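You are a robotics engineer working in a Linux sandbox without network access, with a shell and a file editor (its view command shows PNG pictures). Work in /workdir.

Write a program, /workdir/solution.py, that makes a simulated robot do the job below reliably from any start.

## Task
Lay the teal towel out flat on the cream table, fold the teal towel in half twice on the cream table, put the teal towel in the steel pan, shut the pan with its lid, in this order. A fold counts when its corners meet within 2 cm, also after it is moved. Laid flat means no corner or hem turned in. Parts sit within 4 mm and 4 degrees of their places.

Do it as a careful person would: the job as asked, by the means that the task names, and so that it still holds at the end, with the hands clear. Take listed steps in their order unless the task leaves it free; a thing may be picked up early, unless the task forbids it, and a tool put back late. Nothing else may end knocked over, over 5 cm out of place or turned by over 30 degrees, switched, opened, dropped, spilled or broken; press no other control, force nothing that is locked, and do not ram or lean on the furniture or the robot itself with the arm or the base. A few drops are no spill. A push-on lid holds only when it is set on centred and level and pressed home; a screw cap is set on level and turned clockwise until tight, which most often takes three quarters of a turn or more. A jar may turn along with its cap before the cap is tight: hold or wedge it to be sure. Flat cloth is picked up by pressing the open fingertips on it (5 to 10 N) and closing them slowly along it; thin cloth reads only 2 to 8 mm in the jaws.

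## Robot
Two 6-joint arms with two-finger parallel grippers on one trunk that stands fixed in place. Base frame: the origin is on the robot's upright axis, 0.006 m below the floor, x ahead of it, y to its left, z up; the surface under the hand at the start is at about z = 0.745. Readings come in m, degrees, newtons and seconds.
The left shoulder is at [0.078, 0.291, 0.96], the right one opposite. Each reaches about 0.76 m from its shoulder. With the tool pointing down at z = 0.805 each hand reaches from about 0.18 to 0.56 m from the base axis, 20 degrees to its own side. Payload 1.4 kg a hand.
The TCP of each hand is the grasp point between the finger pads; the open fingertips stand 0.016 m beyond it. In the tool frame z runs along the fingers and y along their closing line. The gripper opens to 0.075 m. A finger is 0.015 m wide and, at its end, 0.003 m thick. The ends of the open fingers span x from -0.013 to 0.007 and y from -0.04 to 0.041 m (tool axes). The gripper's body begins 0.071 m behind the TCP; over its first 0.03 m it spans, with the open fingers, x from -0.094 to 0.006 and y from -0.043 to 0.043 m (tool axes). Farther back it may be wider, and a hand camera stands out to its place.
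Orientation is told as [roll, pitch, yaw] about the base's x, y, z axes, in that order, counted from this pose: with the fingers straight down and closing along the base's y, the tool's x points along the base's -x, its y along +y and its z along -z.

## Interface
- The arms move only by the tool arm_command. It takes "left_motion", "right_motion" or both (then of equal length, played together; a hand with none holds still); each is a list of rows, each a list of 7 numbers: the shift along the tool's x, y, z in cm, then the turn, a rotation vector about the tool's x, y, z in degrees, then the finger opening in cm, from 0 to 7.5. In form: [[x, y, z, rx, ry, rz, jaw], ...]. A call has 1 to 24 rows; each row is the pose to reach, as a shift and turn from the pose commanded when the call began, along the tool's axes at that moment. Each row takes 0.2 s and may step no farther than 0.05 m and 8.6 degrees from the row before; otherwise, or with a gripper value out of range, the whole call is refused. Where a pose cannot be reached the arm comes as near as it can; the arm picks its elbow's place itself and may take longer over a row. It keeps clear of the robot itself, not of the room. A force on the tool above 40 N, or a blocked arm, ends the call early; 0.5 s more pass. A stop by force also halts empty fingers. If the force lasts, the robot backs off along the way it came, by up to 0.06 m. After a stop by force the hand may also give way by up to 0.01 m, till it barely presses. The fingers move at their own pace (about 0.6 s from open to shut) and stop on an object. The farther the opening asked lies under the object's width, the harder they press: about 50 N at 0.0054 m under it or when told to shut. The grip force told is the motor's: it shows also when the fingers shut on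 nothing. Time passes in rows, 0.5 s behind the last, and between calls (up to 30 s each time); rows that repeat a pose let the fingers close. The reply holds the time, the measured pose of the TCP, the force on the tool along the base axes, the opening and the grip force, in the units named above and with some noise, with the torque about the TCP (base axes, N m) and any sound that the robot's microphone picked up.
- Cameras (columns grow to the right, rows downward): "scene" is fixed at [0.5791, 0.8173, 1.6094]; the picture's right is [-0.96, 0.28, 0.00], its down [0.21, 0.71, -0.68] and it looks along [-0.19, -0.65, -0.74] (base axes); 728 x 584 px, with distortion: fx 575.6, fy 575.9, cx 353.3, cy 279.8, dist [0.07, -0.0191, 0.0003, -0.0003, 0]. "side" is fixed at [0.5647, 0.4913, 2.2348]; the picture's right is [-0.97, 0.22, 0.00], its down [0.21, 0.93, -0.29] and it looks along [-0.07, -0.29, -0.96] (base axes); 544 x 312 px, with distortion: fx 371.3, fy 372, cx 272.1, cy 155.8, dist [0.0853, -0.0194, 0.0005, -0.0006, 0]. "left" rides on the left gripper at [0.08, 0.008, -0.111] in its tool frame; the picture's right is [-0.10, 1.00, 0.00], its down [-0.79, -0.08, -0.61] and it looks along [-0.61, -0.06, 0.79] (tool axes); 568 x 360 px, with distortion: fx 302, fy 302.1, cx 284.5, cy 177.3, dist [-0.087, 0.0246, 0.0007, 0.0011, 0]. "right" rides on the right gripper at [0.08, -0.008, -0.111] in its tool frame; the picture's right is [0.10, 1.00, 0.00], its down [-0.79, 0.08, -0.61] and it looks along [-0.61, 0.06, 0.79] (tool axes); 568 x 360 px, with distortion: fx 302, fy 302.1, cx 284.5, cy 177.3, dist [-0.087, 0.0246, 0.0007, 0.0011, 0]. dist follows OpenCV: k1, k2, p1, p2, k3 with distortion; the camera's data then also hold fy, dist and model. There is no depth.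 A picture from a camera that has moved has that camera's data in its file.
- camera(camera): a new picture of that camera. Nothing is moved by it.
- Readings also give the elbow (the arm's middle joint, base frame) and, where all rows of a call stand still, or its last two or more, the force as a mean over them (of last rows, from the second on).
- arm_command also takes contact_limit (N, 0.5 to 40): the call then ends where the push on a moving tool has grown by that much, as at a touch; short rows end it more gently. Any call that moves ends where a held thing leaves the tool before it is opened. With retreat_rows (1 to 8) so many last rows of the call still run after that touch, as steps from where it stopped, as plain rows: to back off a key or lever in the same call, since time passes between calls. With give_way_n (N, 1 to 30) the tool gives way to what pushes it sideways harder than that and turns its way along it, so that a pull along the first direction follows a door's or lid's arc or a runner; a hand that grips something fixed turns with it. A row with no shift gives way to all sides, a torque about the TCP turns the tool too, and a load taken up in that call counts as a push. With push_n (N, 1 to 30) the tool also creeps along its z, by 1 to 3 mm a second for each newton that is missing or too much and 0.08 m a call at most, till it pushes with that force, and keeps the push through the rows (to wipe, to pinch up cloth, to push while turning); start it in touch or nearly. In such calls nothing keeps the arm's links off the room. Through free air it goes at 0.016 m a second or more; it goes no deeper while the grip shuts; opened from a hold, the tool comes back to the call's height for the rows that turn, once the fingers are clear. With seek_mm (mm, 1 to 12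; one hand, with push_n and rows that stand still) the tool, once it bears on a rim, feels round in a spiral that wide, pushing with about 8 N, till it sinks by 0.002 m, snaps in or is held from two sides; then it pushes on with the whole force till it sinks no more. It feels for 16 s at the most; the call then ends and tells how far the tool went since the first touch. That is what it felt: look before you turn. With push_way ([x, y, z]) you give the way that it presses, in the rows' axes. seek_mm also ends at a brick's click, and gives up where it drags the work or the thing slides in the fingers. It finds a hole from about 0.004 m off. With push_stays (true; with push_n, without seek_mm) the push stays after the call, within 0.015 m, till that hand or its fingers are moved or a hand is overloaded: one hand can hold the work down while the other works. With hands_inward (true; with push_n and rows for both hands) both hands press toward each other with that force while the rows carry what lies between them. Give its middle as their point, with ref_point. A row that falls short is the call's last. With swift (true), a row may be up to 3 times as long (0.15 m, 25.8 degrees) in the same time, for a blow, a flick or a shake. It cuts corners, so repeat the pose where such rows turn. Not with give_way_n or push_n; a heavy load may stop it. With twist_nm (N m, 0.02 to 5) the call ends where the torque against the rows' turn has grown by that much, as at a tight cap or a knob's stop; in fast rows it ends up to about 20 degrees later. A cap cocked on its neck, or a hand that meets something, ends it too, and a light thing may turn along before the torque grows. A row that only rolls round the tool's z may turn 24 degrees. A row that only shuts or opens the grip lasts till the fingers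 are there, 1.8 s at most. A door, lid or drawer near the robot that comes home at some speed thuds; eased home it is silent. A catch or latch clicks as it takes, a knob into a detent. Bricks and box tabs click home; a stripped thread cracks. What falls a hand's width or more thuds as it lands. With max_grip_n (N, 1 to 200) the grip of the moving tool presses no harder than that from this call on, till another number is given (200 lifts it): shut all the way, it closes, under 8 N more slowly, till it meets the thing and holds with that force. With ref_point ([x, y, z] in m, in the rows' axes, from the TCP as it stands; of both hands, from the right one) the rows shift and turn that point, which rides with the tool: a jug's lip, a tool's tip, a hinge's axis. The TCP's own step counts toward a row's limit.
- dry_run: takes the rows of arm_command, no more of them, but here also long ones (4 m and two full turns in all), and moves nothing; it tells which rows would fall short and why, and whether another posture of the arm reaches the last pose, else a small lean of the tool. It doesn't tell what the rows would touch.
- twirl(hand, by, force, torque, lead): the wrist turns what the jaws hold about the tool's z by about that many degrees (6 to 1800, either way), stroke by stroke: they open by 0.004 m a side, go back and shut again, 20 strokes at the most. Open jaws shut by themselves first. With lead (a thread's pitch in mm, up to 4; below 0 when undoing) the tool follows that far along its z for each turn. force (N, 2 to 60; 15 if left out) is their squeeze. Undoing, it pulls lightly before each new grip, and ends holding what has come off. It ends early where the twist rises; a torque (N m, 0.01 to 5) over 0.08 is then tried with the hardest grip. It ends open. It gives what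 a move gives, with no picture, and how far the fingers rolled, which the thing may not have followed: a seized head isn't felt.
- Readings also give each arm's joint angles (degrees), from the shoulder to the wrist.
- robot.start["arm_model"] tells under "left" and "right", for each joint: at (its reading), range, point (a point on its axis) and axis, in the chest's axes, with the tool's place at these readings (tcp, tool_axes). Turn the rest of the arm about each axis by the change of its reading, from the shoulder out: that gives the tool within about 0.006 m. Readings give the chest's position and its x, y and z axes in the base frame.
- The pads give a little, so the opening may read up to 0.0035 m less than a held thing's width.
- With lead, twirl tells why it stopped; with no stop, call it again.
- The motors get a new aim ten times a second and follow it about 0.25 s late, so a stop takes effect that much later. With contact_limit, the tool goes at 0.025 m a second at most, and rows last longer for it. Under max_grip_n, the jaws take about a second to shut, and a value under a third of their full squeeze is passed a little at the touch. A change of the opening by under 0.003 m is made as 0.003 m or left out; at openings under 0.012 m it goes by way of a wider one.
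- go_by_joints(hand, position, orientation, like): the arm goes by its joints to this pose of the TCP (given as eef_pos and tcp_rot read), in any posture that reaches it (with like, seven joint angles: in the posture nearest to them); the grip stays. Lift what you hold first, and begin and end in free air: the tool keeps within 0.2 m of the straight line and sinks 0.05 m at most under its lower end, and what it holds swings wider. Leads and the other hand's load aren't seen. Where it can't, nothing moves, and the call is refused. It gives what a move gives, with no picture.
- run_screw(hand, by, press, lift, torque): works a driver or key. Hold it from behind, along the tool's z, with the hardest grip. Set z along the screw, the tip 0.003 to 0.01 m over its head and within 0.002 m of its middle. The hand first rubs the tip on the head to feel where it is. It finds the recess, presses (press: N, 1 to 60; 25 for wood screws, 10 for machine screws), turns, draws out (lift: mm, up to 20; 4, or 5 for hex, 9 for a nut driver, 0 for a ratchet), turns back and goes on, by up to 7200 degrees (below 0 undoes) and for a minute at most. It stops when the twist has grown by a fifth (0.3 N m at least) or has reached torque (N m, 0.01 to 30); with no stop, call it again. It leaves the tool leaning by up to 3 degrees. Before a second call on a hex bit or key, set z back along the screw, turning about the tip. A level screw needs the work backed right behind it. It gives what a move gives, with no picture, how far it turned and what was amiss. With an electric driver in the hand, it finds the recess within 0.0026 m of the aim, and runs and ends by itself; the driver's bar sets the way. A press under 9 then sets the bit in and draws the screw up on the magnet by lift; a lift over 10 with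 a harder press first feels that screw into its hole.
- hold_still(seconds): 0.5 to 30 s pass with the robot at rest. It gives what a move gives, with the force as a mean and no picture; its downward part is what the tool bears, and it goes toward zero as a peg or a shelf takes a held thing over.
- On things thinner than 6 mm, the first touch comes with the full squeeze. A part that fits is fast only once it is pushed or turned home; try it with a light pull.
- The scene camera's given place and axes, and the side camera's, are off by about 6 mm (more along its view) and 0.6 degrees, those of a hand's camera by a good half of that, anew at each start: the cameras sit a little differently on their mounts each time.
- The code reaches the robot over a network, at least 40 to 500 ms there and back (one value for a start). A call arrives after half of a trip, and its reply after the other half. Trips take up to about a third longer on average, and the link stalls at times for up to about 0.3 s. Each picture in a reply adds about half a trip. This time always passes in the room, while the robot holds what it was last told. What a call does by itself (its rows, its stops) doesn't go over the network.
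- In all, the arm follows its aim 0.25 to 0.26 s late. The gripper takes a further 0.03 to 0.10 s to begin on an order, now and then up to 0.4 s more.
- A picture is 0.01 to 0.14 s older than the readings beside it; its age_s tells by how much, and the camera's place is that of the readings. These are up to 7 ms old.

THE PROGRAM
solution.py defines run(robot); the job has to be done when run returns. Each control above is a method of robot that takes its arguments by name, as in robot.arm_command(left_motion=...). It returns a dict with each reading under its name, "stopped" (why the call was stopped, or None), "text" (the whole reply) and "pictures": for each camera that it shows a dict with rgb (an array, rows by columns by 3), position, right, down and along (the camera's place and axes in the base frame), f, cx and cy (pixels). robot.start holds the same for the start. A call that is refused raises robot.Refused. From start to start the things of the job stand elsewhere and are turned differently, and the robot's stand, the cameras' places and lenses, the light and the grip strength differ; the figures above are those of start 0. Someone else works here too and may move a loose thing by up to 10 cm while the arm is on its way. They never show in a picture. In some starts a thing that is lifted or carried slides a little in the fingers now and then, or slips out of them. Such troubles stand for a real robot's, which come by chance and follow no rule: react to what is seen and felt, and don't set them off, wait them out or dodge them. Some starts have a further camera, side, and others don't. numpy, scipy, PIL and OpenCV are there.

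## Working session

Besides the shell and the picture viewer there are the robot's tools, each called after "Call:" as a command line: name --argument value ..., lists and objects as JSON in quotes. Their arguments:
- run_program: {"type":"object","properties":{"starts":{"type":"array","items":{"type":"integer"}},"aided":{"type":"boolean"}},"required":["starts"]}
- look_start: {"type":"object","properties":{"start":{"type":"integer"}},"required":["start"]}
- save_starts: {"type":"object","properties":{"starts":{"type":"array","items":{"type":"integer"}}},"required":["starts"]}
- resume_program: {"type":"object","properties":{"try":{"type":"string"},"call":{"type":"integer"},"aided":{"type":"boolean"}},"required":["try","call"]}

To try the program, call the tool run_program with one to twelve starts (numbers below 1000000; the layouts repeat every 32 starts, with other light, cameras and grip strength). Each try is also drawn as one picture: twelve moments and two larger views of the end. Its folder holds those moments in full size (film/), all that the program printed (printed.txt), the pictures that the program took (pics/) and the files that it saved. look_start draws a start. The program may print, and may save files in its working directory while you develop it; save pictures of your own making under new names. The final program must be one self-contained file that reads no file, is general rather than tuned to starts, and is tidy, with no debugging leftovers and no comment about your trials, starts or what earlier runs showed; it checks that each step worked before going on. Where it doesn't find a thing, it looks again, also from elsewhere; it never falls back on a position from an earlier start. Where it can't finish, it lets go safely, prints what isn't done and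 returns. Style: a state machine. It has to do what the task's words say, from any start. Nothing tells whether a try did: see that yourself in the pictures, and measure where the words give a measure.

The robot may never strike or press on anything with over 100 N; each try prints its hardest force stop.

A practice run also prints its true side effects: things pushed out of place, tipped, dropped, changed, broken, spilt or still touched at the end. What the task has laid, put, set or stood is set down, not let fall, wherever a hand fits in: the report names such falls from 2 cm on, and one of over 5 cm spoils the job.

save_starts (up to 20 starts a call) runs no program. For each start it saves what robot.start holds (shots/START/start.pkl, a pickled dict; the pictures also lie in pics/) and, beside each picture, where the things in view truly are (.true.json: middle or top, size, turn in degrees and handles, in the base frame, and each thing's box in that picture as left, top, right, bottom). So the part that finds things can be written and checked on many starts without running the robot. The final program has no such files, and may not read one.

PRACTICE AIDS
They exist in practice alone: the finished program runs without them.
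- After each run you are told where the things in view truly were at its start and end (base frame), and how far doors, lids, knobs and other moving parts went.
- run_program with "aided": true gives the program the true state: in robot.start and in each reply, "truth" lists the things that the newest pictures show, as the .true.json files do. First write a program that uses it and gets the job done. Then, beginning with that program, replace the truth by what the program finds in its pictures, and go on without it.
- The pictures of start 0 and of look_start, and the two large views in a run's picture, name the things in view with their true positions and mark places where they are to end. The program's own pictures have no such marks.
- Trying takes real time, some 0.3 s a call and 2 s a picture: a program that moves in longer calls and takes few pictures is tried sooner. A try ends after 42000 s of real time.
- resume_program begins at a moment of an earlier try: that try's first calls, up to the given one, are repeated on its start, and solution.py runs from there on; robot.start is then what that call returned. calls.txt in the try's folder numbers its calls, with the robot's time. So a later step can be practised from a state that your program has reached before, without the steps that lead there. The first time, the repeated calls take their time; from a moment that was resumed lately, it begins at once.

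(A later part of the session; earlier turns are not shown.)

```bash
cd /workdir; cat src/80_job.py
```

```text
# ---------------------------------------------------------------- the job

class State(Enum):
    CALIBRATE = auto()
    CLEAR_SITE = auto()
    INSPECT = auto()
    GRAB = auto()
    TAKE_TAIL = auto()
    HAND_OVER = auto()
    STRETCH = auto()
    TAKE_FLAP = auto()
    TAKE_HEM = auto()
    LAY_OUT = auto()
    SMOOTH = auto()
    FOLD_ONCE = auto()
    FOLD_AGAIN = auto()
    STOW = auto()
    CHECK_PAN = auto()
    FETCH_LID = auto()
    SHUT_PAN = auto()
    CHECK_LID = auto()
    FREE_LID = auto()
    RECOVER = auto()
    GIVE_UP = auto()
    DONE = auto()


class Job:
    """The state machine. Each state is the method of its name, which gives the next state."""

    MOST_VISITS = 40
    LEAST_HANG, DIAGONAL_HANG = 0.27, 0.445

    def __init__(self, robot):
        self.body = Body(robot)
        self.scene = Scene(self.body)
        self.hands = Hands(self.body, self.scene)
        self.lid = Lid(self.body, self.scene, self.hands)
        self.state = State.CALIBRATE
        self.visits = Counter()
        self.failures = []        # the states that have failed, in their order
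        self.site = None          # where the towel is worked on
        self.shape = None         # the towel as it was last inspected
        self.folds = 0            # how many folds it should have
        self.holder = None        # the hand that has held it longer
        self.hang = 0.0           # how far it hung from that hand
        self.tails = 0            # how many lowest corners were taken since it was picked up
        self.hems = []            # the long sides by which it has been laid out: 1 the far one, -1 the near one
        self.corner = None        # where the four corners were brought together
        self.end = -1             # at which end that is: 1 the left one, -1 the right one
        self.missed = []          # where the towel was last tried to be picked up
        self.smoothed = self.stowed = False

    def run(self):
        while self.state is not State.DONE:
            self.visits[self.state] += 1
            if self.visits[self.state] > self.MOST_VISITS:
                self.state = State.GIVE_UP
            try:
                self.state = getattr(self, self.state.name.lower())()
            except StepFailed as failure:
                print(f"{self.state.name}: {failure}")
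                self.failures.append(self.state)
                self.state = State.RECOVER

    # ---- helpers

    def both(self, *steps, aside=0.0):
        """Ways for both hands from steps of (x on the site, height, span between the hands), no farther than they reach."""
        def places(x, height, span):
            pair = {hand: self.site.to_base([x, aside + SIDE[hand] * span / 2, height]) for hand in HANDS}
            too_far = x > -0.1 and any(length(pair[hand] - SHOULDER[hand]) > 0.71 for hand in HANDS)
            return places(x - 0.01, height, span) if too_far else pair

        return {hand: np.array([places(*step)[hand] for step in steps]) for hand in HANDS}

    def pointing(self, degrees):
        """Yaws that make held corners point outward, by that angle from straight ahead."""
        return {hand: self.site.yaw + SIDE[hand] * degrees * DEG + self.hands.corner_yaw[hand] for hand in HANDS}

    def outline(self, pictures, height, whole=False, beside=None):
        return Outline(pictures, self.scene.table_z + height, self.site.p, 0.65, whole, beside)

    @staticmethod
    def stowing_grips(end):
        return [EndGrip("right", end, 4, lean * DEG) for lean in (0, 6, -6, 12, -12, 20)]

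    def hanging_length(self, hand):
        """How far the towel hangs down from a hand, as the other hand sees it; the scene camera adds depth."""
        body, tip, other = self.body, self.body.tip(hand), OTHER[hand]
        body.travel({other: np.r_[bearing(tip - SHOULDER[other]), WATCHING]}, JAW_OPEN)
        body.wait(1.0)
        pictures, grid = [body.look(name) for name in ("scene", other)], plan_grid(tip, 0, 0.12, 0.008)
        depth = (grid - tip[:2]) @ unit((tip - pictures[1].camera.p)[:2])
        for drop in np.arange(0.52, 0.15, -0.005):
            afar, close = (sample(p.towel, p.project(at_height(grid, tip[2] - drop))) > 0 for p in pictures)
            if np.sum(close & (afar & (depth < 0.06) | (np.abs(depth + 0.03) < 0.01))) >= 4:
                dbg("hang", mm(drop), mm(tip - true_corners()[true_corners()[:, 2].argmin()]))
                return max(drop, self.LEAST_HANG)
        return self.LEAST_HANG

    # ---- states: getting ready

    def calibrate(self):
        self.scene.calibrate()
        return State.CLEAR_SITE

    def clear_site(self):
        """Choose where to work, and move the lid aside if it is in the way."""
        scene = self.scene
        picture = scene.overview((scene.places["lid"].p + scene.places["pan"].p) / 2)
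        self.site = choose_site(scene.table, scene.places["pan"])
        move = self.lid.plan_parking(self.site, self.outline([picture], 0.025, whole=True))
        if move is None:
            return State.INSPECT
        self.lid.shift(move)
        return State.CLEAR_SITE

    def inspect(self):
        """See how the towel lies, and decide from that what comes next."""
        scene, site = self.scene, self.site
        pictures = [scene.overview(site.p)]
        if self.folds < 2:
            pictures += [scene.view(hand, site.to_base([-0.03, SIDE[hand] * 0.14, 0]), 0.4) for hand in HANDS]
        else:
            pictures += [scene.view("right", self.corner, 0.3)]
        beside = scene.places["pan"] if self.folds or self.hems else None
        self.shape = shape = Shape(scene.survey(pictures, CLOTH / 2 * 2 ** self.folds, site.p, beside), site.yaw)
        dbg_shape(shape)
        self.folds = next((folds for folds in range(self.folds, 0, -1) if shape.is_neat(folds)), 0)
        if self.folds:
            return State.FOLD_AGAIN if self.folds == 1 else State.STOW
        if length(choose_site(scene.table, scene.places["pan"]).p - site.p) > 0.025:
            return State.CLEAR_SITE
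        if abs(shape.yaw - site.yaw) < 20 * DEG:
            if not self.smoothed and shape.outline.area > 0.112 and min(shape.widths) < 0.285:
                return State.SMOOTH
            if shape.is_neat(0):
                return State.FOLD_ONCE
        return State.TAKE_HEM if abs(shape.yaw - site.yaw) < 45 * DEG and shape.open_hem(self.hems) else State.GRAB

    # ---- states: spreading the towel

    def grab(self):
        """Pinch the heap where it sticks out and a hand gets at it easily; failing that, anywhere."""
        outline, hands = self.shape.outline, self.hands
        tips = [outline.tip(heading(angle)) for angle in np.arange(0, 360, 30) * DEG]
        inner = [(spot, None) for spot in outline.cells[::len(outline.cells) // 40 + 1] if outline.angle_at(spot, 0.025) > 6]

        def cost(option):
            hand, (spot, out) = option
            crowding = max(0.0, 0.06 - abs(outside(self.scene.places["pan"], OUTER_HALF, spot)))
            overhang = max(0.0, outside(self.scene.table, TABLE_HALF, spot) + 0.02)
            return (0.1 * outline.angle_at(spot) + (out is None) + abs(length(spot - SHOULDER[hand][:2]) - 0.36)
                    + 5 * (crowding + overhang + max(0.0, 0.26 - spot[0]))
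                    + 0.6 * sum(length(spot - tried) < 0.05 for tried in self.missed))

        for hand, (spot, out) in sorted(itertools.product(HANDS, tips + inner), key=cost):
            if hands.gets_at(hand, spot if out is None else spot - 0.04 * out):
                self.missed.append(spot)
                self.body.travel({OTHER[hand]: rest_posture(OTHER[hand], 10 * DEG)})
                if out is None:
                    hands.pinch_spot(hand, spot)
                else:
                    hands.pinch_tip(hand, spot, out)
                self.holder, self.tails, self.missed, self.hems = hand, 0, [], []
                return State.TAKE_TAIL
        raise StepFailed("the towel is out of reach")

    def take_tail(self):
        """Let the towel hang, trail its lowest corner out on the table, and pinch that with the other hand."""
        body, hands, site, hand, other = self.body, self.hands, self.site, self.holder, OTHER[self.holder]
        side, shoulder = SIDE[hand], SHOULDER[hand][:2]
        homeward = np.clip(-side * site.p[1] - 0.03, 0, 0.12)
        start, end = site.to_base([[-0.04, side * (y + homeward), 0] for y in (-0.17, 0.2)])[:, :2]
        start = shoulder + (start - shoulder) * min(1.0, 0.6 / length(start - shoulder))
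        way, middle = unit(end - start), 0.65 * start + 0.35 * end
        hands.carry({hand: [body.tip(hand) + UP * 0.05] + [at_height(middle, site.p[2] + z) for z in (0.36, 0.57)]},
                    0.5, self.pointing(135))
        self.hang = self.hanging_length(hand)
        body.travel({other: rest_posture(other, 15 * DEG)})
        travel = np.linspace(0, length(end - start), 4)
        heights = np.sqrt(np.maximum((self.hang + np.array([0.04, -0.03, -0.035, -0.035])) ** 2 - travel ** 2, 0.12 ** 2))
        path = np.column_stack([start + travel[:, None] * way, site.p[2] + heights])
        hands.carry({hand: np.vstack([path, at_height(end, site.p[2] + min(heights[-1], 0.19))])}, 0.6)

        def tail():
            return self.outline([self.scene.view(other, start + 0.08 * way, 0.33)], CLOTH, whole=True).tip(-way)

        self.tails += 1
        if self.hang > self.DIAGONAL_HANG or self.tails > 1:
            tip, out = tail()
            if length(tip - end) > 0.27:
                hands.pinch_lone_tip(other, tip, out)
                return State.STRETCH
        hands.carry({hand: [at_height(end + 0.02 * way, site.p[2] + 0.035)]})
        hands.let_go({hand: UP * 0.12})
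        body.travel({hand: rest_posture(hand, 15 * DEG)}, JAW_OPEN)
        hands.pinch_lone_tip(other, *tail())
        self.holder = other
        return State.TAKE_TAIL

    def hand_over(self):
        """Go on with the corner just taken, and give up the older grip."""
        old, new = self.holder, OTHER[self.holder]
        side = SIDE[old]
        self.hands.carry({new: self.site.to_base([[-0.04, -side * 0.05, 0.36]]),
                          old: self.site.to_base([[-0.04, side * 0.15, 0.36 - 0.4 * self.hang]])}, yaws=self.pointing(135))
        self.hands.let_go({old: self.site.axes @ [0, side * 0.09, 0.03]})
        self.body.travel({old: rest_posture(old, 10 * DEG)}, JAW_OPEN)
        self.holder = new
        return State.TAKE_TAIL

    def stretch(self):
        """Pull the towel taut between the hands: the span tells whether they hold opposite corners."""
        self.hands.carry(self.both((-0.06, 0.28, 0.3), (-0.11, 0.3, 0.36)), yaws=self.pointing(110))
        span = self.hands.tighten(0.55)
        dbg("span", span)
        if span > 0.465:
            return State.TAKE_FLAP
        return State.HAND_OVER if self.tails < 5 else State.RECOVER

    def take_flap(self):
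        """Lay the towel down along its diagonal, and move one hand to the corner of the half that lies on top."""
        body, site = self.body, self.site
        span = length(body.tip("left") - body.tip("right"))
        self.hands.carry(self.both((-0.13, 0.25, span), (-0.03, 0.18, span), (0.14, 0.04, span)))
        pictures = [body.look(name) for name in HANDS + ("scene",)]
        outline, ends = self.outline(pictures, CLOTH), {hand: body.tip(hand)[:2] for hand in HANDS}
        along = unit(ends["left"] - ends["right"])
        outs = {hand: unit(leftward(along) + SIDE[hand] * 0.25 * along) for hand in HANDS}
        tips = {hand: sum(ends.values()) / 2 + 0.185 * leftward(along) + SIDE[hand] * 0.097 * along for hand in HANDS}
        for hand in HANDS:
            with suppress(StepFailed):
                corner = outline.corner(outs[hand], tips[hand], 0.08)
                if np.all(length(outline.cut_off - corner) > 0.012):
                    tips[hand] = corner

        def contrast(hand):
            way = unit(ends[OTHER[hand]] - SIDE[hand] * 0.03 * along - tips[hand])
            return sum(hem_contrast(p, site.p[2] + 1.5 * CLOTH, tips[hand] + 0.14 * way, tips[hand] + 0.24 * way) for p in pictures)

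        hand = max(HANDS, key=contrast)
        dbg("contrast", np.array([contrast(h) for h in HANDS], float))
        self.hands.let_go({hand: site.axes @ [0, SIDE[hand] * 0.03, 0.1]})
        self.hands.pinch_tip(hand, tips[hand], outs[hand])
        self.hems = [-1]
        return State.LAY_OUT

    def take_hem(self):
        """Pinch both corners of a long side that lies open."""
        hem = self.shape.open_hem(self.hems)
        self.hems.append(hem)
        for hand in HANDS:
            out = unit(hem * self.shape.across + SIDE[hand] * self.shape.along)
            self.hands.pinch_tip(hand, self.shape.corners[hem, SIDE[hand]], out)
        return State.LAY_OUT

    def lay_out(self):
        """Let the towel hang from a long side, draw it out over the table, and smooth the held corners."""
        hands, hem = self.hands, self.hems[-1]
        hands.carry(self.both((0, 0.2, 0.31), (0.03 - 0.14 * hem, 0.34, 0.33)), 0.6, self.pointing(90 - 45 * hem))
        span = hands.tighten(0.47)
        dbg("span", span)
        if not 0.33 < span < 0.43:
            raise StepFailed("the hands don't hold a long side")
        steps = ((-0.21, 0.3), (-0.2, 0.26), (-0.12, 0.23), (-0.02, 0.185), (0.075, 0.1), (0.15, 0.02))
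        hands.carry(self.both(*[(0.035 + x * hem, height, span) for x, height in steps]), 0.5)
        hands.put_down({hand: (self.site.axes @ [hem * 0.03, SIDE[hand] * 0.025, 0])[:2] for hand in HANDS})
        self.smoothed = False
        return State.INSPECT

    def smooth(self):
        """Draw the corners of one long side outward, which takes the last ridges out."""
        shape = self.shape
        side = 1 if self.site.from_base(at_height(shape.centre, 0))[0] < 0.01 else -1
        self.hands.smooth({hand: shape.corners[side, SIDE[hand]] - 0.022 * (side * shape.across + SIDE[hand] * shape.along) for hand in HANDS},
                          {hand: 0.035 * side * shape.across + 0.012 * SIDE[hand] * shape.along for hand in HANDS})
        self.smoothed = True
        return State.INSPECT

    # ---- states: folding

    def fold_once(self):
        """Lift the towel by the middles of its short sides, so that it hangs doubled, and draw it down on the table."""
        body, hands, site, corners = self.body, self.hands, self.site, self.shape.corners
        for hand in HANDS:
            hands.pinch_middle(hand, corners[-1, SIDE[hand]], corners[1, SIDE[hand]])
        span = length(body.tip("left") - body.tip("right"))
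        room = {name: outside(place, OUTER_HALF, border(site.p, site.yaw, TOWEL_HALF)).min()
                for name, place in self.scene.places.items()}
        aside = -max(0.0, min(0.065 - room["lid"], room["pan"] - 0.012)) if site.p[1] > -0.05 else max(0.0, room["lid"] - 0.01)
        hands.carry(self.both((0.02, 0.12, span), (0.07, 0.2, span), aside=aside), 0.5,
                    {hand: site.yaw - SIDE[hand] * np.pi / 2 for hand in HANDS})
        span = hands.tighten(0.46)
        # While the hems land, the fingers point ahead; else the upper layer, on the inside of the bend, comes out longer.
        steps = np.array([(0.14, 0.17, 80), (0.13, 0.14, 80), (0.06, 0.112, 80), (0.01, 0.075, 65), (-0.04, 0.035, 45), (-0.09, 0.02, 28)])
        hands.carry(self.both(*[(x, height, span) for x, height, _ in steps], aside=aside), 0.4,
                    tipping=np.outer(steps[:, 2] * DEG, -site.axes[:, 1]))
        body.move({hand: [(None, 0.025), (None, 0.04)] + [(body.aimed_pose(hand).shifted(site.axes @ [x, SIDE[hand] * 0.005, z]), 0.04)
                                                          for x, z in ((-0.008, 0.02), (-0.008, 0.05), (0.02, 0.12))] for hand in HANDS}, 0.4)
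        self.folds = 1
        return State.INSPECT

    def plan_second_fold(self):
        """The grip, how far it drags the towel so that the hands can work at the other end, and its tilt there."""
        hands, corners, options = self.hands, self.shape.corners, []
        for hand, lean in itertools.product(HANDS, (0, 6, -6, 12, 20)):
            grip = EndGrip(hand, int(SIDE[hand]), 2, lean * DEG)
            out = unit(corners[1, grip.end] - corners[1, -grip.end])
            inward = grip.end * leftward(out)
            if hands.can_take(grip, corners[1, grip.end] + inward * grip.from_corner, out):
                for drag in np.arange(0.03, 0.36, 0.01):
                    corner = corners[1, -grip.end] + out * drag
                    crease = corner + out * TOWEL_HALF[1] + np.outer(np.linspace(0, TOWEL_HALF[0], 8), inward)
                    room = min(outside(place, OUTER_HALF, crease).min() for place in self.scene.places.values())
                    options += [(tilt + 0.8 * abs(lean) + 600 * max(0.0, 0.012 - room) + 10 * drag, grip, out, inward, corner, tilt)
                                for tilt in range(-40, -9, 5)]
        for _, grip, out, inward, corner, tilt in sorted(options, key=lambda option: option[0]):
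            if hands.can_lay(grip, corner + inward * grip.from_corner - 0.005 * out, 0.024, bearing(out), tilt) and any(
                    hands.can_take(stowing, corner + inward * stowing.from_corner + 0.01 * out, -out)
                    for stowing in self.stowing_grips(-grip.end)):
                return grip, out, corner, tilt
        raise StepFailed("the towel lies out of reach for the second fold")

    def fold_again(self):
        """Lay one end of the doubled towel on the other, which the free hand watches."""
        body, hands, corners = self.body, self.hands, self.shape.corners
        grip, out, target, tilt = self.plan_second_fold()
        hand, other, inward, angle = grip.hand, OTHER[grip.hand], grip.end * leftward(out), bearing(out)

        def lower_corner(picture, near):
            return self.outline([picture], 1.5 * CLOTH, beside=self.scene.places["pan"]).corner(-out - inward, near, 0.11)

        self.scene.view(other, corners[1, -grip.end] + 0.03 * out, 0.3)
        corner, edge = hands.take_end(grip, corners[1, grip.end], out)
        dbg_held(hand, out)
        before, start = lower_corner(body.look(other), corners[1, -grip.end]), body.tip(hand)[:2]
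        taut = (start + out * 0.04, 0.02, angle, grip.tilt)
        hands.carry_end(grip, [(start, 0.025, angle, grip.tilt), taut], 0.5)
        depth = (edge + lower_corner(body.look(other), before) - before - body.tip(hand)[:2]) @ out
        top = (target + inward * grip.from_corner + out * 0.3, 0.21, angle, 0)
        hands.carry_end(grip, [taut, (0.7 * taut[0] + 0.3 * top[0], 0.11, angle, 20), top], 0.5)
        dbg("fold2", hand, round(grip.lean / DEG), tilt, mm(target), "depth", mm(depth), "aside", mm((start - corner) @ inward), "open", body.opening(hand))
        target = lower_corner(self.scene.view(other, target, 0.3), target)
        body.travel({other: rest_posture(other, 10 * DEG)})
        goal = target + inward * ((start - corner) @ inward) + out * (np.clip(depth, 0.01, 0.04) - 0.008)
        hands.carry_end(grip, [top] + [(goal + out * way, height, angle, share * tilt) for way, height, share in
                                       ((0.128, 0.14, 0.6), (0.048, 0.07, 1), (0.013, 0.04, 1), (0, 0.024, 1))], 0.4)
        dbg_held(hand, out)
        hands.release(hand, -out, ((0, 0.01), (0, 0.01), (0.02, 0.014), (0.025, 0.08)), 0.03)
        self.folds, self.corner, self.end = 2, target, -grip.end
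        return State.INSPECT

    # ---- states: the pan

    def plan_stowing(self, pan):
        """The grip as it is over the pan, the way in which the towel's open end is to point, and the steps that lay it down.

        The towel hangs from near its corner, so it is drawn down along its diagonal.
        """
        G = GRIPS[4]
        square = bearing(pan.p - SHOULDER["right"]) + self.end * (90 + G["psi"]) * DEG
        options = itertools.product(range(-20, 41, 5), range(0, 41, 10), square + wrap(pan.yaw + np.array([-90, 90]) * DEG - square))
        for lean, tilt, angle in sorted(options, key=lambda o: abs(o[0]) + 0.7 * abs(o[1] - G["E"]) + abs(o[2] - square)):
            grip, diagonal = EndGrip("right", self.end, 4, lean * DEG), heading(angle - self.end * 20 * DEG)
            steps = [(pan.p[:2] + way * diagonal, height, angle - self.end * G["psi"] * DEG, slope) for way, height, slope in
                     ((-0.05, 0.32, 0), (-0.135, 0.235, G["hang"]), (-0.08, 0.175, G["hang"]), (0.025, 0.09, tilt / 2), (0.085, G["h"], tilt))]
            if self.hands.can_lay(grip, *steps[-1]):
                with suppress(StepFailed):
                    self.hands.end_poses(grip, steps)
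                    return grip, angle, steps
        raise StepFailed("the hand finds no way into the pan")

    def stow(self):
        """Carry the folded towel by its open end, and lay it down along the pan."""
        body, hands, corner, out = self.body, self.hands, self.shape.corners[1, self.end], self.end * self.shape.along
        body.travel({"left": rest_posture("left", 30 * DEG)})
        pan = self.scene.find("pan")
        grip, angle, steps = self.plan_stowing(pan)
        takes = [take for take in self.stowing_grips(self.end) if hands.can_take(take, corner - self.shape.across * take.from_corner, out)]
        if not takes:
            raise StepFailed("the folded towel lies out of reach")
        dbg("stow", takes[0].lean / DEG, grip.lean / DEG, steps[-1][3], round(angle / DEG))
        hands.take_end(takes[0], corner, out)
        dbg_end("up", bearing(out))
        start, first = body.tip("right")[:2], bearing(out)
        hands.carry_end(takes[0], [(start, 0.025, first, grip.tilt), (start - 0.02 * out, 0.12, first, 22),
                                   (start - 0.02 * out, 0.3, first, 12), steps[0]], 0.5)
        if self.scene.has_moved("pan"):
            raise StepFailed("the pan has been moved")
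        dbg_end("hang", angle)
        hands.carry_end(grip, steps, 0.5)
        dbg_end("down", angle)
        hands.release("right", heading(steps[-1][2]), ((0, 0), (0.012, 0), (0.024, 0.012), (0.03, 0.06)), 0.04)
        dbg_end("laid", angle)
        self.corner = pan.p[:2] + 0.133 * heading(angle - self.end * 34 * DEG)
        return State.CHECK_PAN

    def check_pan(self):
        """All of the towel has to lie inside the pan, still folded."""
        pan = self.scene.find("pan")
        picture = self.scene.view("right", pan.p, 0.4)
        for wall in SOLIDS["pan"]:
            picture.hide_hull(pan.to_base(box_corners(wall + [[-0.003], [0.003]])))
        picture.towel &= ~picture.hidden
        outline = self.outline([picture], 3 * CLOTH)
        shape = Shape(outline, pan.yaw)
        dbg_shape(shape)
        self.stowed = outside(pan, OUTER_HALF, outline.cells).max() < 0 and 0.024 < outline.area < 0.038
        if self.stowed:
            return State.FETCH_LID
        self.folds, self.hems = 0, []
        return State.INSPECT

    def fetch_lid(self):
        """Bring the lid to where one hand can take it to the pan with ease."""
        self.scene.find("lid")
        direct = self.lid.plan_to_pan()
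        if direct and (direct.cost < 0.8 or direct.hand == self.scene.nearer_hand(direct.goal.p)):
            return State.SHUT_PAN
        self.lid.shift(self.lid.plan_relay())
        return State.FETCH_LID

    def shut_pan(self):
        self.body.travel({"left": rest_posture("left", 30 * DEG)})
        self.scene.find("pan")
        move = self.lid.plan_to_pan()
        if move is None:
            return State.FETCH_LID
        self.lid.shut(move)
        return State.CHECK_LID

    def check_lid(self):
        """The lid was felt to sink home; see that it has stayed there, and take the hands clear."""
        knob = self.lid.knob_over_pan()
        dbg_final()
        if knob is not None and length((knob - self.scene.places["pan"].p)[:2]) > 0.025:
            return State.FREE_LID
        for hand in HANDS:
            self.body.draw_in(hand)
        return State.DONE

    def free_lid(self):
        """If the lid has come to lie on the pan without being seated, take it back to the table."""
        knob = None if self.lid.lies_on_table() else self.lid.knob_over_pan()
        if knob is not None:
            pan = self.scene.places["pan"].p
            self.lid.take_off(knob, pan + 0.39 * unit(at_height([0.4, 0.1] - pan[:2], 0)))
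        return State.FETCH_LID

    # ---- states: when something went wrong

    def recover(self):
        """Put down what is held, draw the arms in, and go on from what has been done so far."""
        self.free_hands()
        if self.scene.table is None:
            return State.CALIBRATE
        if self.stowed:
            return State.FREE_LID
        if len(self.failures) > 2 and len(set(self.failures[-3:])) == 1:
            self.folds = 0
        return State.CLEAR_SITE if self.folds == 0 else State.INSPECT

    def give_up(self):
        self.free_hands()
        steps = ("lay the towel out flat and fold it", "fold it again", "put it in the pan", "shut the pan")
        print("Not done: " + "; ".join(steps[self.folds + self.stowed:]))
        return State.DONE

    def free_hands(self):
        """First the empty hands, so that they are out of the way of the others."""
        body = self.body
        holding = [hand for hand in HANDS if body.holds(hand)]
        self.withdraw([hand for hand in HANDS if hand not in holding])
        with suppress(StepFailed):
            if holding and body.opening(holding[0]) > Lid.KNOB_WIDTHS[0]:
                self.lid.put_back(holding[0])
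            elif holding:
                self.put_back(holding)
        self.withdraw(holding)

    def withdraw(self, hands):
        for hand in hands:
            with suppress(StepFailed):
                self.hands.let_go({hand: UP * max(0.01, self.scene.table_z + 0.16 - self.body.tip(hand)[2])})
        for hand in hands:
            self.body.draw_in(hand)

    def put_back(self, holding):
        """Lay the towel down on the site."""
        ways = self.both(*(((0, 0.45, -0.2), (0, 0.03, 0.26)) if len(holding) == 1 else
                           ((-0.02, 0.3, 0.24), (0.02, 0.03, 0.24))))
        self.hands.carry({hand: np.vstack([self.body.tip(hand) + UP * 0.05, ways[hand]]) for hand in holding}, 0.5)


def run(robot):
    Job(robot).run()
```

```bash
cd /workdir; cat src/70_cloth.py src/35_outline.py src/37_stack.py
```

```text
# ---------------------------------------------------------------- handling cloth

def finger_pose(point, axes, out, jaw):
    """The pose that has the tip of the finger on the side out at the point."""
    return tip_pose(point, axes).shifted(-axes[:, 1] * np.sign(axes[:2, 1] @ out) * (jaw / 2 + 0.003))


GRIPS = {2: dict(fc=0.048, t0=28, t1=42, depth=0.032), 4: dict(fc=0.026, t0=14, t1=28, depth=0.034, psi=17, hang=0, E=20, h=0.03)}


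@dataclass
class EndGrip:
    """A grip across an end (1 the left one, -1 the right one) of a folded towel, near its open corner."""
    hand: str
    end: int
    layers: int
    lean: float

    @property
    def from_corner(self):
        return GRIPS[self.layers]["fc"]

    @property
    def tilt(self):
        return GRIPS[self.layers]["t1"]

    def axes(self, out_angle, tilt):
        """For an end that points that way; tilt (degrees) points the fingers into the towel."""
        return tool_axes(out_angle - self.end * np.pi / 2, self.lean, -self.end * tilt * DEG)

    def closing(self, edge, out, z):
        """The poses through which the outer finger sweeps the table while the fingers close."""
        G = GRIPS[self.layers]
        return [finger_pose(at_height(edge + out * beyond, z), self.axes(bearing(out), tilt), out, jaw)
                for beyond, tilt, jaw in np.linspace((0.012, G["t0"], JAW_OPEN), (-G["depth"], self.tilt, 0.0), 9)]


class Hands:
    """Pinching, carrying and letting go of cloth."""

    PINCH_JAW, HOVER, SQUEEZE = 0.045, 0.09, 40
    SQUEEZED, FIRM, THICK = 0.002, 0.0022, 0.0068  # openings: for each layer, of a sure pinch, of a wad

    def __init__(self, body, scene):
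        self.body, self.scene = body, scene
        self.corner_yaw = dict.fromkeys(HANDS, np.pi)  # each hand's yaw, from the way in which its corner points

    def fits(self, hand, pose, jaw):
        return (all(self.body.reaches(hand, pose.shifted(UP * rise)) for rise in (-0.015, 0.04))
                and self.scene.gap_to_things(pose, jaw) > 0.006)

    def grip_pose(self, hand, spot, yaw, freedom=90):
        """A pose with both fingertips on the spot, as near to that yaw, or else to its opposite, as can be."""
        point = at_height(spot, self.scene.floor(spot))
        options = itertools.product((0, 180), range(-freedom, freedom + 1, 15), range(-32, 41, 4))
        for flip, swerve, lean in sorted(options, key=lambda o: 0.1 * o[0] + abs(o[1]) + 2.5 * abs(o[2])):
            pose = tip_pose(point, tool_axes(yaw + (flip + swerve) * DEG, lean * DEG))
            if self.fits(hand, pose, self.PINCH_JAW) and all(
                    self.body.has_room(hand, pose.shifted(-back * pose.axes[:, 2])) for back in (0, self.HOVER)):
                return pose
        raise StepFailed("a part of the towel is out of reach")

    def gets_at(self, hand, spot):
        point, yaw = at_height(spot, self.scene.floor(spot)), bearing(spot - SHOULDER[hand][:2])
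        return any(self.fits(hand, tip_pose(point, tool_axes(yaw, lean * DEG)), self.PINCH_JAW) for lean in range(-32, 41, 8))

    def hover(self, hand, grip, height=CLOTH):
        """Bring the open hand over a grip, and see the towel from there."""
        spot = grip.to_base(TIP)
        self.body.go_to(hand, grip.shifted(-self.HOVER * grip.axes[:, 2]), JAW_OPEN)
        return Outline([self.body.look(hand)], spot[2] + height - CLOTH / 2, spot, 0.3)

    def press(self, hand, poses, jaw, force=8):
        """Press the open fingertips on the table, shut them slowly while going through the poses, and rise a little."""
        body, grip = self.body, poses[0]
        push = {"push_way": (-grip.axes[2]).tolist(), "max_grip_n": self.SQUEEZE}
        body.go_to(hand, grip.shifted(UP * 0.04), jaw)
        body.sink(hand, grip, jaw, (0.025, 0.016, 0.008, 0.0))
        body.play({hand: [(None, jaw)] * 4}, push_n=force, **push)
        offset = body.aimed_pose(hand).p - grip.p
        rows = [(pose.shifted(offset), opening) for pose, opening in zip(poses, np.linspace(jaw, 0, len(poses)))][1:]
        for _ in range(3):
            if body.play({hand: rows}, push_n=force + 6, **push):  # more, so that they don't ride up
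                break
            rows = [(None, body.opening(hand) / 2), (None, 0.0), (None, 0.0)]
        self.ease_off(hand, poses[-1].p[2] + 0.025)

    def pinch(self, hand, grip):
        self.press(hand, [grip] * 9, self.PINCH_JAW)
        return self.body.opening(hand) > self.FIRM

    def ease_off(self, hand, z):
        """Rise from a press, which has moved the aim down by an unknown way."""
        body = self.body
        goal = Pose(at_height(body.pose(hand).p, z), body.aimed_pose(hand).axes)
        body.aim[hand] = Pose(at_height(body.aim[hand].p, body.read_pose(hand).p[2] - 0.015), body.aim[hand].axes)
        for _ in range(3):
            body.move({hand: [(goal, 0.0)]}, 0.4)
            if body.pose(hand).p[2] > z - 0.008:
                break

    def carrying_pose(self, hand, point, yaw, tip_over):
        """As near to that yaw as the wrist turns, and higher than the point if a thing is in the way."""
        radial = bearing(point - SHOULDER[hand])
        axes = turn(tip_over) @ tool_axes(radial + np.clip(wrap(yaw - radial), -100 * DEG, 100 * DEG))
        for rise in np.arange(0, 0.1, 0.01):
            pose = self.body.reaching_pose(hand, point + UP * rise, axes)
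            if self.scene.gap_to_things(pose, 0.05) > 0.008:
                break
        return pose

    def carry(self, ways, speed=0.7, yaws=None, tipping=None):
        """Take the fingertips through points, turning each hand to its yaw by the end.

        The hands are upright, unless tipping gives a rotation vector for each point.
        """
        body, paths = self.body, {}
        for hand, way in ways.items():
            points = refined(np.vstack([body.aimed_pose(hand).to_base(TIP), way]))
            tips = np.zeros_like(points) if tipping is None else refined(np.vstack([np.zeros(3), tipping]))
            radial = bearing(points[[0, -1]] - SHOULDER[hand])
            ends = np.array([body.yaw(hand), body.yaw(hand) if yaws is None else yaws[hand]])
            turning = np.linspace(*(radial + wrap(ends - radial)), len(points) + 1)[1:]
            paths[hand] = [self.carrying_pose(hand, *step) for step in zip(points, turning, tips)]
        self.guide(paths, speed)

    def end_poses(self, grip, steps):
        """The poses for steps of (place, height, way in which the gripped end points, tilt in degrees)."""
        rows = refined(np.array([np.r_[xy, self.scene.table_z + height, angle, tilt] for xy, height, angle, tilt in steps]))
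        return [self.body.reaching_pose(grip.hand, row[:3], grip.axes(*row[3:])) for row in rows]

    def carry_end(self, grip, steps, speed):
        self.guide({grip.hand: self.end_poses(grip, steps)}, speed)

    def guide(self, paths, speed):
        """Go through poses without losing what is held."""
        held = [hand for hand in HANDS if self.body.holds(hand)]
        done = self.body.move({hand: [(pose, None) for pose in paths[hand]] for hand in paths}, speed)
        if not all(self.body.holds(hand) for hand in held):
            raise StepFailed("something slipped out of the fingers")
        if not done:
            raise StepFailed("an arm was held up")

    def tighten(self, most):
        """Part the hands until the towel between them holds them back; gives the span that keeps it just taut."""
        body = self.body
        while True:
            aimed = body.aimed_pose("left").to_base(TIP) - body.aimed_pose("right").to_base(TIP)
            span = length(body.tip("left") - body.tip("right"))
            if length(aimed) > min(most, span + 0.02):
                return span + 0.008
            parted = body.play({hand: [(body.aimed_pose(hand).shifted(SIDE[hand] * 0.007 * unit(aimed)), None)] for hand in HANDS})
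            if not parted or not all(map(body.holds, HANDS)):
                raise StepFailed("the towel slipped")

    def let_go(self, aways, jaw=0.05):
        """Open these hands and take each away by its shift."""
        body = self.body
        body.move({hand: [(None, jaw / 2), (None, jaw), (body.aimed_pose(hand).shifted(away / 3), jaw)]
                   for hand, away in aways.items()}, 0.4)
        self.carry({hand: [body.tip(hand) + away * 2 / 3] for hand, away in aways.items()})

    def put_down(self, strokes, first_jaw=0.0, last_jaw=PINCH_JAW):
        """Lower the fingertips onto the cloth, open them there while each hand makes its stroke, and rise."""
        body, paths = self.body, {}
        for hand, stroke in strokes.items():
            pose = body.aimed_pose(hand)
            sunk = self.scene.floor(body.tip(hand)) - 0.003 - pose.to_base(TIP)[2]
            paths[hand] = [(pose, None)]
            for share in np.linspace(0, 1, 7):
                step, jaw = pose.shifted(at_height(share * stroke, sunk)), np.interp(share, (0, 0.7), (first_jaw, last_jaw))
                paths[hand].append((step if self.scene.gap_to_things(step, jaw) > 0.003 else paths[hand][-1][0], jaw))
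        body.play(paths, 0.4)
        body.move({hand: [(path[-1][0].shifted(UP * rise), None) for rise in (0.02, 0.1)] for hand, path in paths.items()}, 0.6)

    def pinch_spot(self, hand, spot):
        grip = self.grip_pose(hand, spot, bearing(spot - SHOULDER[hand][:2]))
        self.hover(hand, grip)
        if not self.pinch(hand, grip):
            raise StepFailed("the fingers didn't get hold of the towel")

    def pinch_tip(self, hand, tip, out):
        """Pinch a corner that sticks out, looking again from just above it; gives the corner as last seen."""
        for inset, twist in ((0.04, 0), (0.047, 0), (0.04, 45), (0.045, 90)):
            for _ in range(3):
                seen = tip
                tip, out = self.hover(hand, self.grip_pose(hand, tip - out * inset, bearing(-out))).tip(out, tip)
                if length(tip - seen) < 0.02:
                    break
            if self.pinch(hand, self.grip_pose(hand, tip - out * inset, bearing(-out) + twist * DEG)):
                self.corner_yaw[hand] = self.body.yaw(hand) - bearing(out)
                return tip, out
        raise StepFailed("the fingers didn't get hold of a corner")

    def pinch_lone_tip(self, hand, tip, out):
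        """As pinch_tip; if other layers come with the corner, draw it out from under them and pinch it anew."""
        tip, out = self.pinch_tip(hand, tip, out)
        if self.body.opening(hand) > self.THICK:
            self.put_down({hand: 0.03 * out}, 0.03)
            tip, out = self.hover(hand, self.grip_pose(hand, tip - 0.02 * out, bearing(-out))).tip(out, tip)
            self.smooth({hand: tip - 0.014 * out}, {hand: 0.05 * out})
            self.pinch_tip(hand, tip + 0.03 * out, out)

    def pinch_middle(self, hand, near, far):
        """Pinch the hem halfway between two corners."""
        along = unit(far - near)
        out = SIDE[hand] * leftward(along)
        for inset in (0.017, 0.022):
            outline = self.hover(hand, self.grip_pose(hand, (near + far) / 2 - inset * out, bearing(-out), 0))
            near, far = outline.corner(out - along, near), outline.corner(out + along, far)
            spot = outline.edge(out, (near + far) / 2 + 0.0025 * along) - inset * out
            if self.pinch(hand, self.grip_pose(hand, spot, bearing(-out), 0)):
                return
        raise StepFailed("the fingers didn't get hold of a hem")

    def smooth(self, spots, strokes):
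        """Set the fingertips on these spots of the towel and draw them along."""
        for hand, spot in spots.items():
            grip = self.grip_pose(hand, spot, bearing(spot - SHOULDER[hand][:2]))
            self.body.go_to(hand, grip.shifted(UP * 0.04), 0.01)
        self.put_down(strokes, 0.01, 0.01)

    def can_take(self, grip, edge, out):
        return all(self.fits(grip.hand, pose, JAW_OPEN) for pose in grip.closing(edge, out, self.scene.table_z)[::8])

    def can_lay(self, grip, place, height, angle, tilt):
        return self.fits(grip.hand, tip_pose(at_height(place, self.scene.table_z + height), grip.axes(angle, tilt)), 0.04)

    def take_end(self, grip, corner, out):
        """Close the fingers across an end, one under all layers and one on top; gives the corner and the edge as seen."""
        body, hand, inward = self.body, grip.hand, grip.end * leftward(out)
        spot = at_height(corner + inward * grip.from_corner, self.scene.table_z)
        outline = self.hover(hand, tip_pose(spot, grip.axes(bearing(out), 0)), grip.layers * CLOTH * 0.7)
        corner = outline.corner(out - inward, corner)
        edge = outline.edge(out, corner + inward * grip.from_corner)
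        self.press(hand, grip.closing(edge, out, spot[2]), JAW_OPEN, 6)
        if not self.holds_all(grip):
            self.let_go({hand: at_height(0.045 * out, 0.06)})
            raise StepFailed("the fingers didn't get hold of all layers")
        return corner, edge

    def holds_all(self, grip):
        return -0.0008 < self.body.opening(grip.hand) - self.SQUEEZED * grip.layers < 0.005

    def release(self, hand, way, steps, jaw):
        """Open the fingers, and take them through steps of (distance that way, rise)."""
        pose = self.body.aimed_pose(hand)
        self.body.move({hand: [(pose.shifted(at_height(ahead * way, rise)), jaw) for ahead, rise in steps]}, 0.25)
        self.carry({hand: [self.body.tip(hand) + UP * 0.05]})


# ---------------------------------------------------------------- finding the towel

CLOTH = 0.005


class Outline:
    """Where the towel covers a level plane, as some pictures show it."""

    CELL = 0.002

    def __init__(self, pictures, z, centre, reach, whole=False, beside=None):
        """With whole, only the largest patch counts. With beside, the pan's place, what its walls mirror is left out."""
        self.grid = plan_grid(centre, 0, reach, self.CELL)
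        teal = np.zeros(self.grid.shape[:2], bool)
        bare = teal if beside is None else outside(beside, OUTER_HALF, self.grid) < 0
        for picture in pictures:
            pixels = picture.project(at_height(self.grid, z))
            covered = sample(picture.towel, pixels) > 0.5
            teal = teal | covered
            bare = bare | (~covered & (sample(cv2.dilate(picture.hidden, disc(4)), pixels, 1.0) == 0))
        teal &= ~bare
        labels, _ = ndimage.label(cv2.dilate(teal.astype(np.uint8), disc(3)))
        sizes = np.bincount(labels[teal], minlength=labels.max() + 1)
        self.mask = teal & (sizes[labels] >= max(60, sizes.max() * whole))
        self.cells = self.grid[self.mask]
        self.rim = self.grid[self.mask & ndimage.binary_dilation(bare & ~ndimage.binary_fill_holes(self.mask))]
        self.cut_off = self.grid[self.mask & ndimage.binary_dilation(~teal & ~bare, iterations=2)]
        self.area = len(self.cells) * self.CELL ** 2
        if len(self.rim) < 10:
            raise StepFailed("the towel wasn't seen")

    def around(self, point, radius):
        return self.cells[length(self.cells - point[:2]) < radius]

    def corner(self, out, near=None, radius=0.06):
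        """The point that sticks out farthest that way."""
        cells = self.cells if near is None else self.around(near, radius)
        if len(cells) < 40:
            raise StepFailed("the towel isn't where it was expected")
        reach = cells @ unit(out)
        return cells[reach > reach.max() - 0.003].mean(axis=0) + 0.002 * unit(out)

    def tip(self, out, near=None, radius=0.07):
        """A corner, and the way in which it points."""
        for _ in range(2):
            near, radius = self.corner(out, near, radius), 0.045
            out = unit(near - self.around(near, radius).mean(axis=0))
        return near, out

    def angle_at(self, corner, radius=0.04):
        return 2 * len(self.around(corner, radius)) * (self.CELL / radius) ** 2

    def edge(self, out, near):
        """Where the towel ends, going that way through a point."""
        aside, ahead = ((self.cells - near) @ np.column_stack([leftward(out), out])).T
        ahead = ahead[(np.abs(aside) < 0.01) & (np.abs(ahead) < 0.06)]
        if len(ahead) < 20:
            raise StepFailed("the towel isn't where it was expected")
        return near + out * np.sort(ahead)[-5]


class Shape:
    """An outline taken as a rectangle. Its corners go by (1 far or -1 near, 1 left or -1 right)."""

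    def __init__(self, outline, yaw):
        self.outline = outline
        centre, size, angle = cv2.minAreaRect((1000 * outline.cells).astype(np.float32))
        self.centre, self.size = np.array(centre) / 1000, np.sort(size) / 1000
        self.yaw = yaw + wrap((angle + 90 * (size[0] > size[1])) * DEG - yaw, np.pi)
        self.across, self.along = heading(self.yaw), leftward(heading(self.yaw))
        self.corners = {(i, j): outline.corner(i * self.across + j * self.along)
                        for i, j in ((1, 1), (-1, 1), (-1, -1), (1, -1))}
        self.angles = {key: outline.angle_at(corner) for key, corner in self.corners.items()}
        ring = np.array(list(self.corners.values()))
        following = np.roll(ring, -1, axis=0)
        self.widths, self.lengths = length(following - ring).reshape(2, 2).T
        self.raggedness = np.percentile(segment_distance(outline.rim[:, None], ring, following).min(axis=1), 99)

    def is_neat(self, folds):
        """Whether this is the towel lying flat, after so many folds. Only the far corners are then its own."""
        widths, lengths, area = (((0.278, 0.32), (0.425, 0.475), 0.124), ((0.115, 0.165), (0.42, 0.475), 0.06),
                                 ((0.115, 0.175), (0.19, 0.25), 0.029))[folds]
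        own = [angle for (side, _), angle in self.angles.items() if side == 1 or not folds]
        return (widths[0] < min(self.widths) and self.size[0] < widths[1] and self.outline.area > area
                and lengths[0] < min(self.lengths) and self.size[1] < lengths[1]
                and max(own) < 122 * DEG and self.raggedness < (0.025 if folds else 0.018))

    def open_hem(self, tried):
        """The long side (1 far, -1 near) that lies best spread out, with both its corners free; None if neither.

        A side counts as worse for each time that it has been tried.
        """
        def flaw(side):
            span = length(self.corners[side, 1] - self.corners[side, -1])
            return max(abs(span - 0.44) / 0.05, *(abs(self.angles[side, j] - 92 * DEG) / (36 * DEG) for j in (1, -1)))

        sides = [side for side in (-1, 1) if flaw(side) < 1 and tried.count(side) < 3 and self.outline.area > 0.085]
        return min(sides, key=lambda side: flaw(side) + 0.4 * tried.count(side), default=None)


def hem_contrast(picture, z, start, end):
    """How clearly a hem that lies on other cloth shows, roughly along this line."""
    cloth = np.where(cv2.erode(picture.towel, disc(2)) > 0, picture.grey, np.float32(np.nan))
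    share, across = np.linspace(0, 1, 50)[:, None, None], leftward(unit(end - start))
    best = 0.0
    for slant in np.arange(-0.03, 0.031, 0.002):
        aside = np.arange(-0.04, 0.04, 0.001)[:, None] + slant * (share - 0.5)
        strip = sample(cloth, picture.project(at_height(start + share * (end - start) + aside * across, z)), np.nan)
        dips = np.nan_to_num(np.clip(strip[:, :-6] + strip[:, 6:] - 2 * strip[:, 3:-3], -0.25, 0.25))
        best = max(best, dips.mean(axis=0).max())
    return best


# ---------------------------------------------------------------- measuring a fold

def spread(points):
    """The largest distance between any two points."""
    points = np.asarray(points)
    return length(points[:, None] - points).max()


class Stack:
    """Layers that end in a corner, which points between the ways out and side, as one picture shows them."""

    CELL, CLEAR_STEP = 0.001, 0.06

    def __init__(self, picture, z, corner, out, side):
        inward = np.arange(-0.025, 0.075, self.CELL)
        self.out, self.side = out, side
        self.grid = corner - inward[:, None, None] * side - inward[None, :, None] * out
        pixels = picture.project(at_height(self.grid, z))
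        self.cloth, self.grey = sample(picture.towel, pixels) > 0.5, sample(picture.grey, pixels)
        self.cells = self.grid[ndimage.binary_erosion(self.cloth)]
        if len(self.cells) < 1000:
            raise StepFailed("the towel isn't where it was expected")

    def sticking_out(self, *shares):
        """The outermost corners, seen along ways between side (share 0) and out (share 1)."""
        return [self.cells[np.argmax(self.cells @ (share * self.out + (1 - share) * self.side))] for share in shares]

    def top_corner(self):
        """Where the top layer's two edges meet; each shows as a step up from its own shadow."""
        score = (self.last_edges(self.cloth, self.grey) + 0.02) * (self.last_edges(self.cloth.T, self.grey.T).T + 0.02)
        return self.grid[np.unravel_index(score[:70, :70].argmax(), (70, 70))]

    def corners(self):
        return [self.top_corner()] + self.sticking_out(0.25, 0.5, 0.75)

    def last_edges(self, cloth, grey):
        """For each cell, how clearly an edge runs down its column from there, with no other edge farther in."""
        step = np.roll(grey, -2, axis=1) - np.roll(grey, 1, axis=1)
        step -= np.maximum(ndimage.median_filter(step, (3, 13)), 0)
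        step = np.where(np.roll(cloth, 3, axis=1), step / self.CLEAR_STEP, 1.0)
        step = np.clip(np.where(cloth, step, 0), -1.5, 1.5)
        lines = np.max([np.mean([np.roll(step, (-down, -round(slant * down)), axis=(0, 1)) for down in range(2, 24)], axis=0)
                        for slant in np.arange(-0.3, 0.31, 0.075)], axis=0)
        lines = np.interp(lines, (0.2, 0.7, 1.5), (0, 0.8, 1))
        lines[:, 72:] = 0
        return lines * (1 - np.max([np.roll(lines, -shift, axis=1) for shift in range(7, 28)], axis=0))
```

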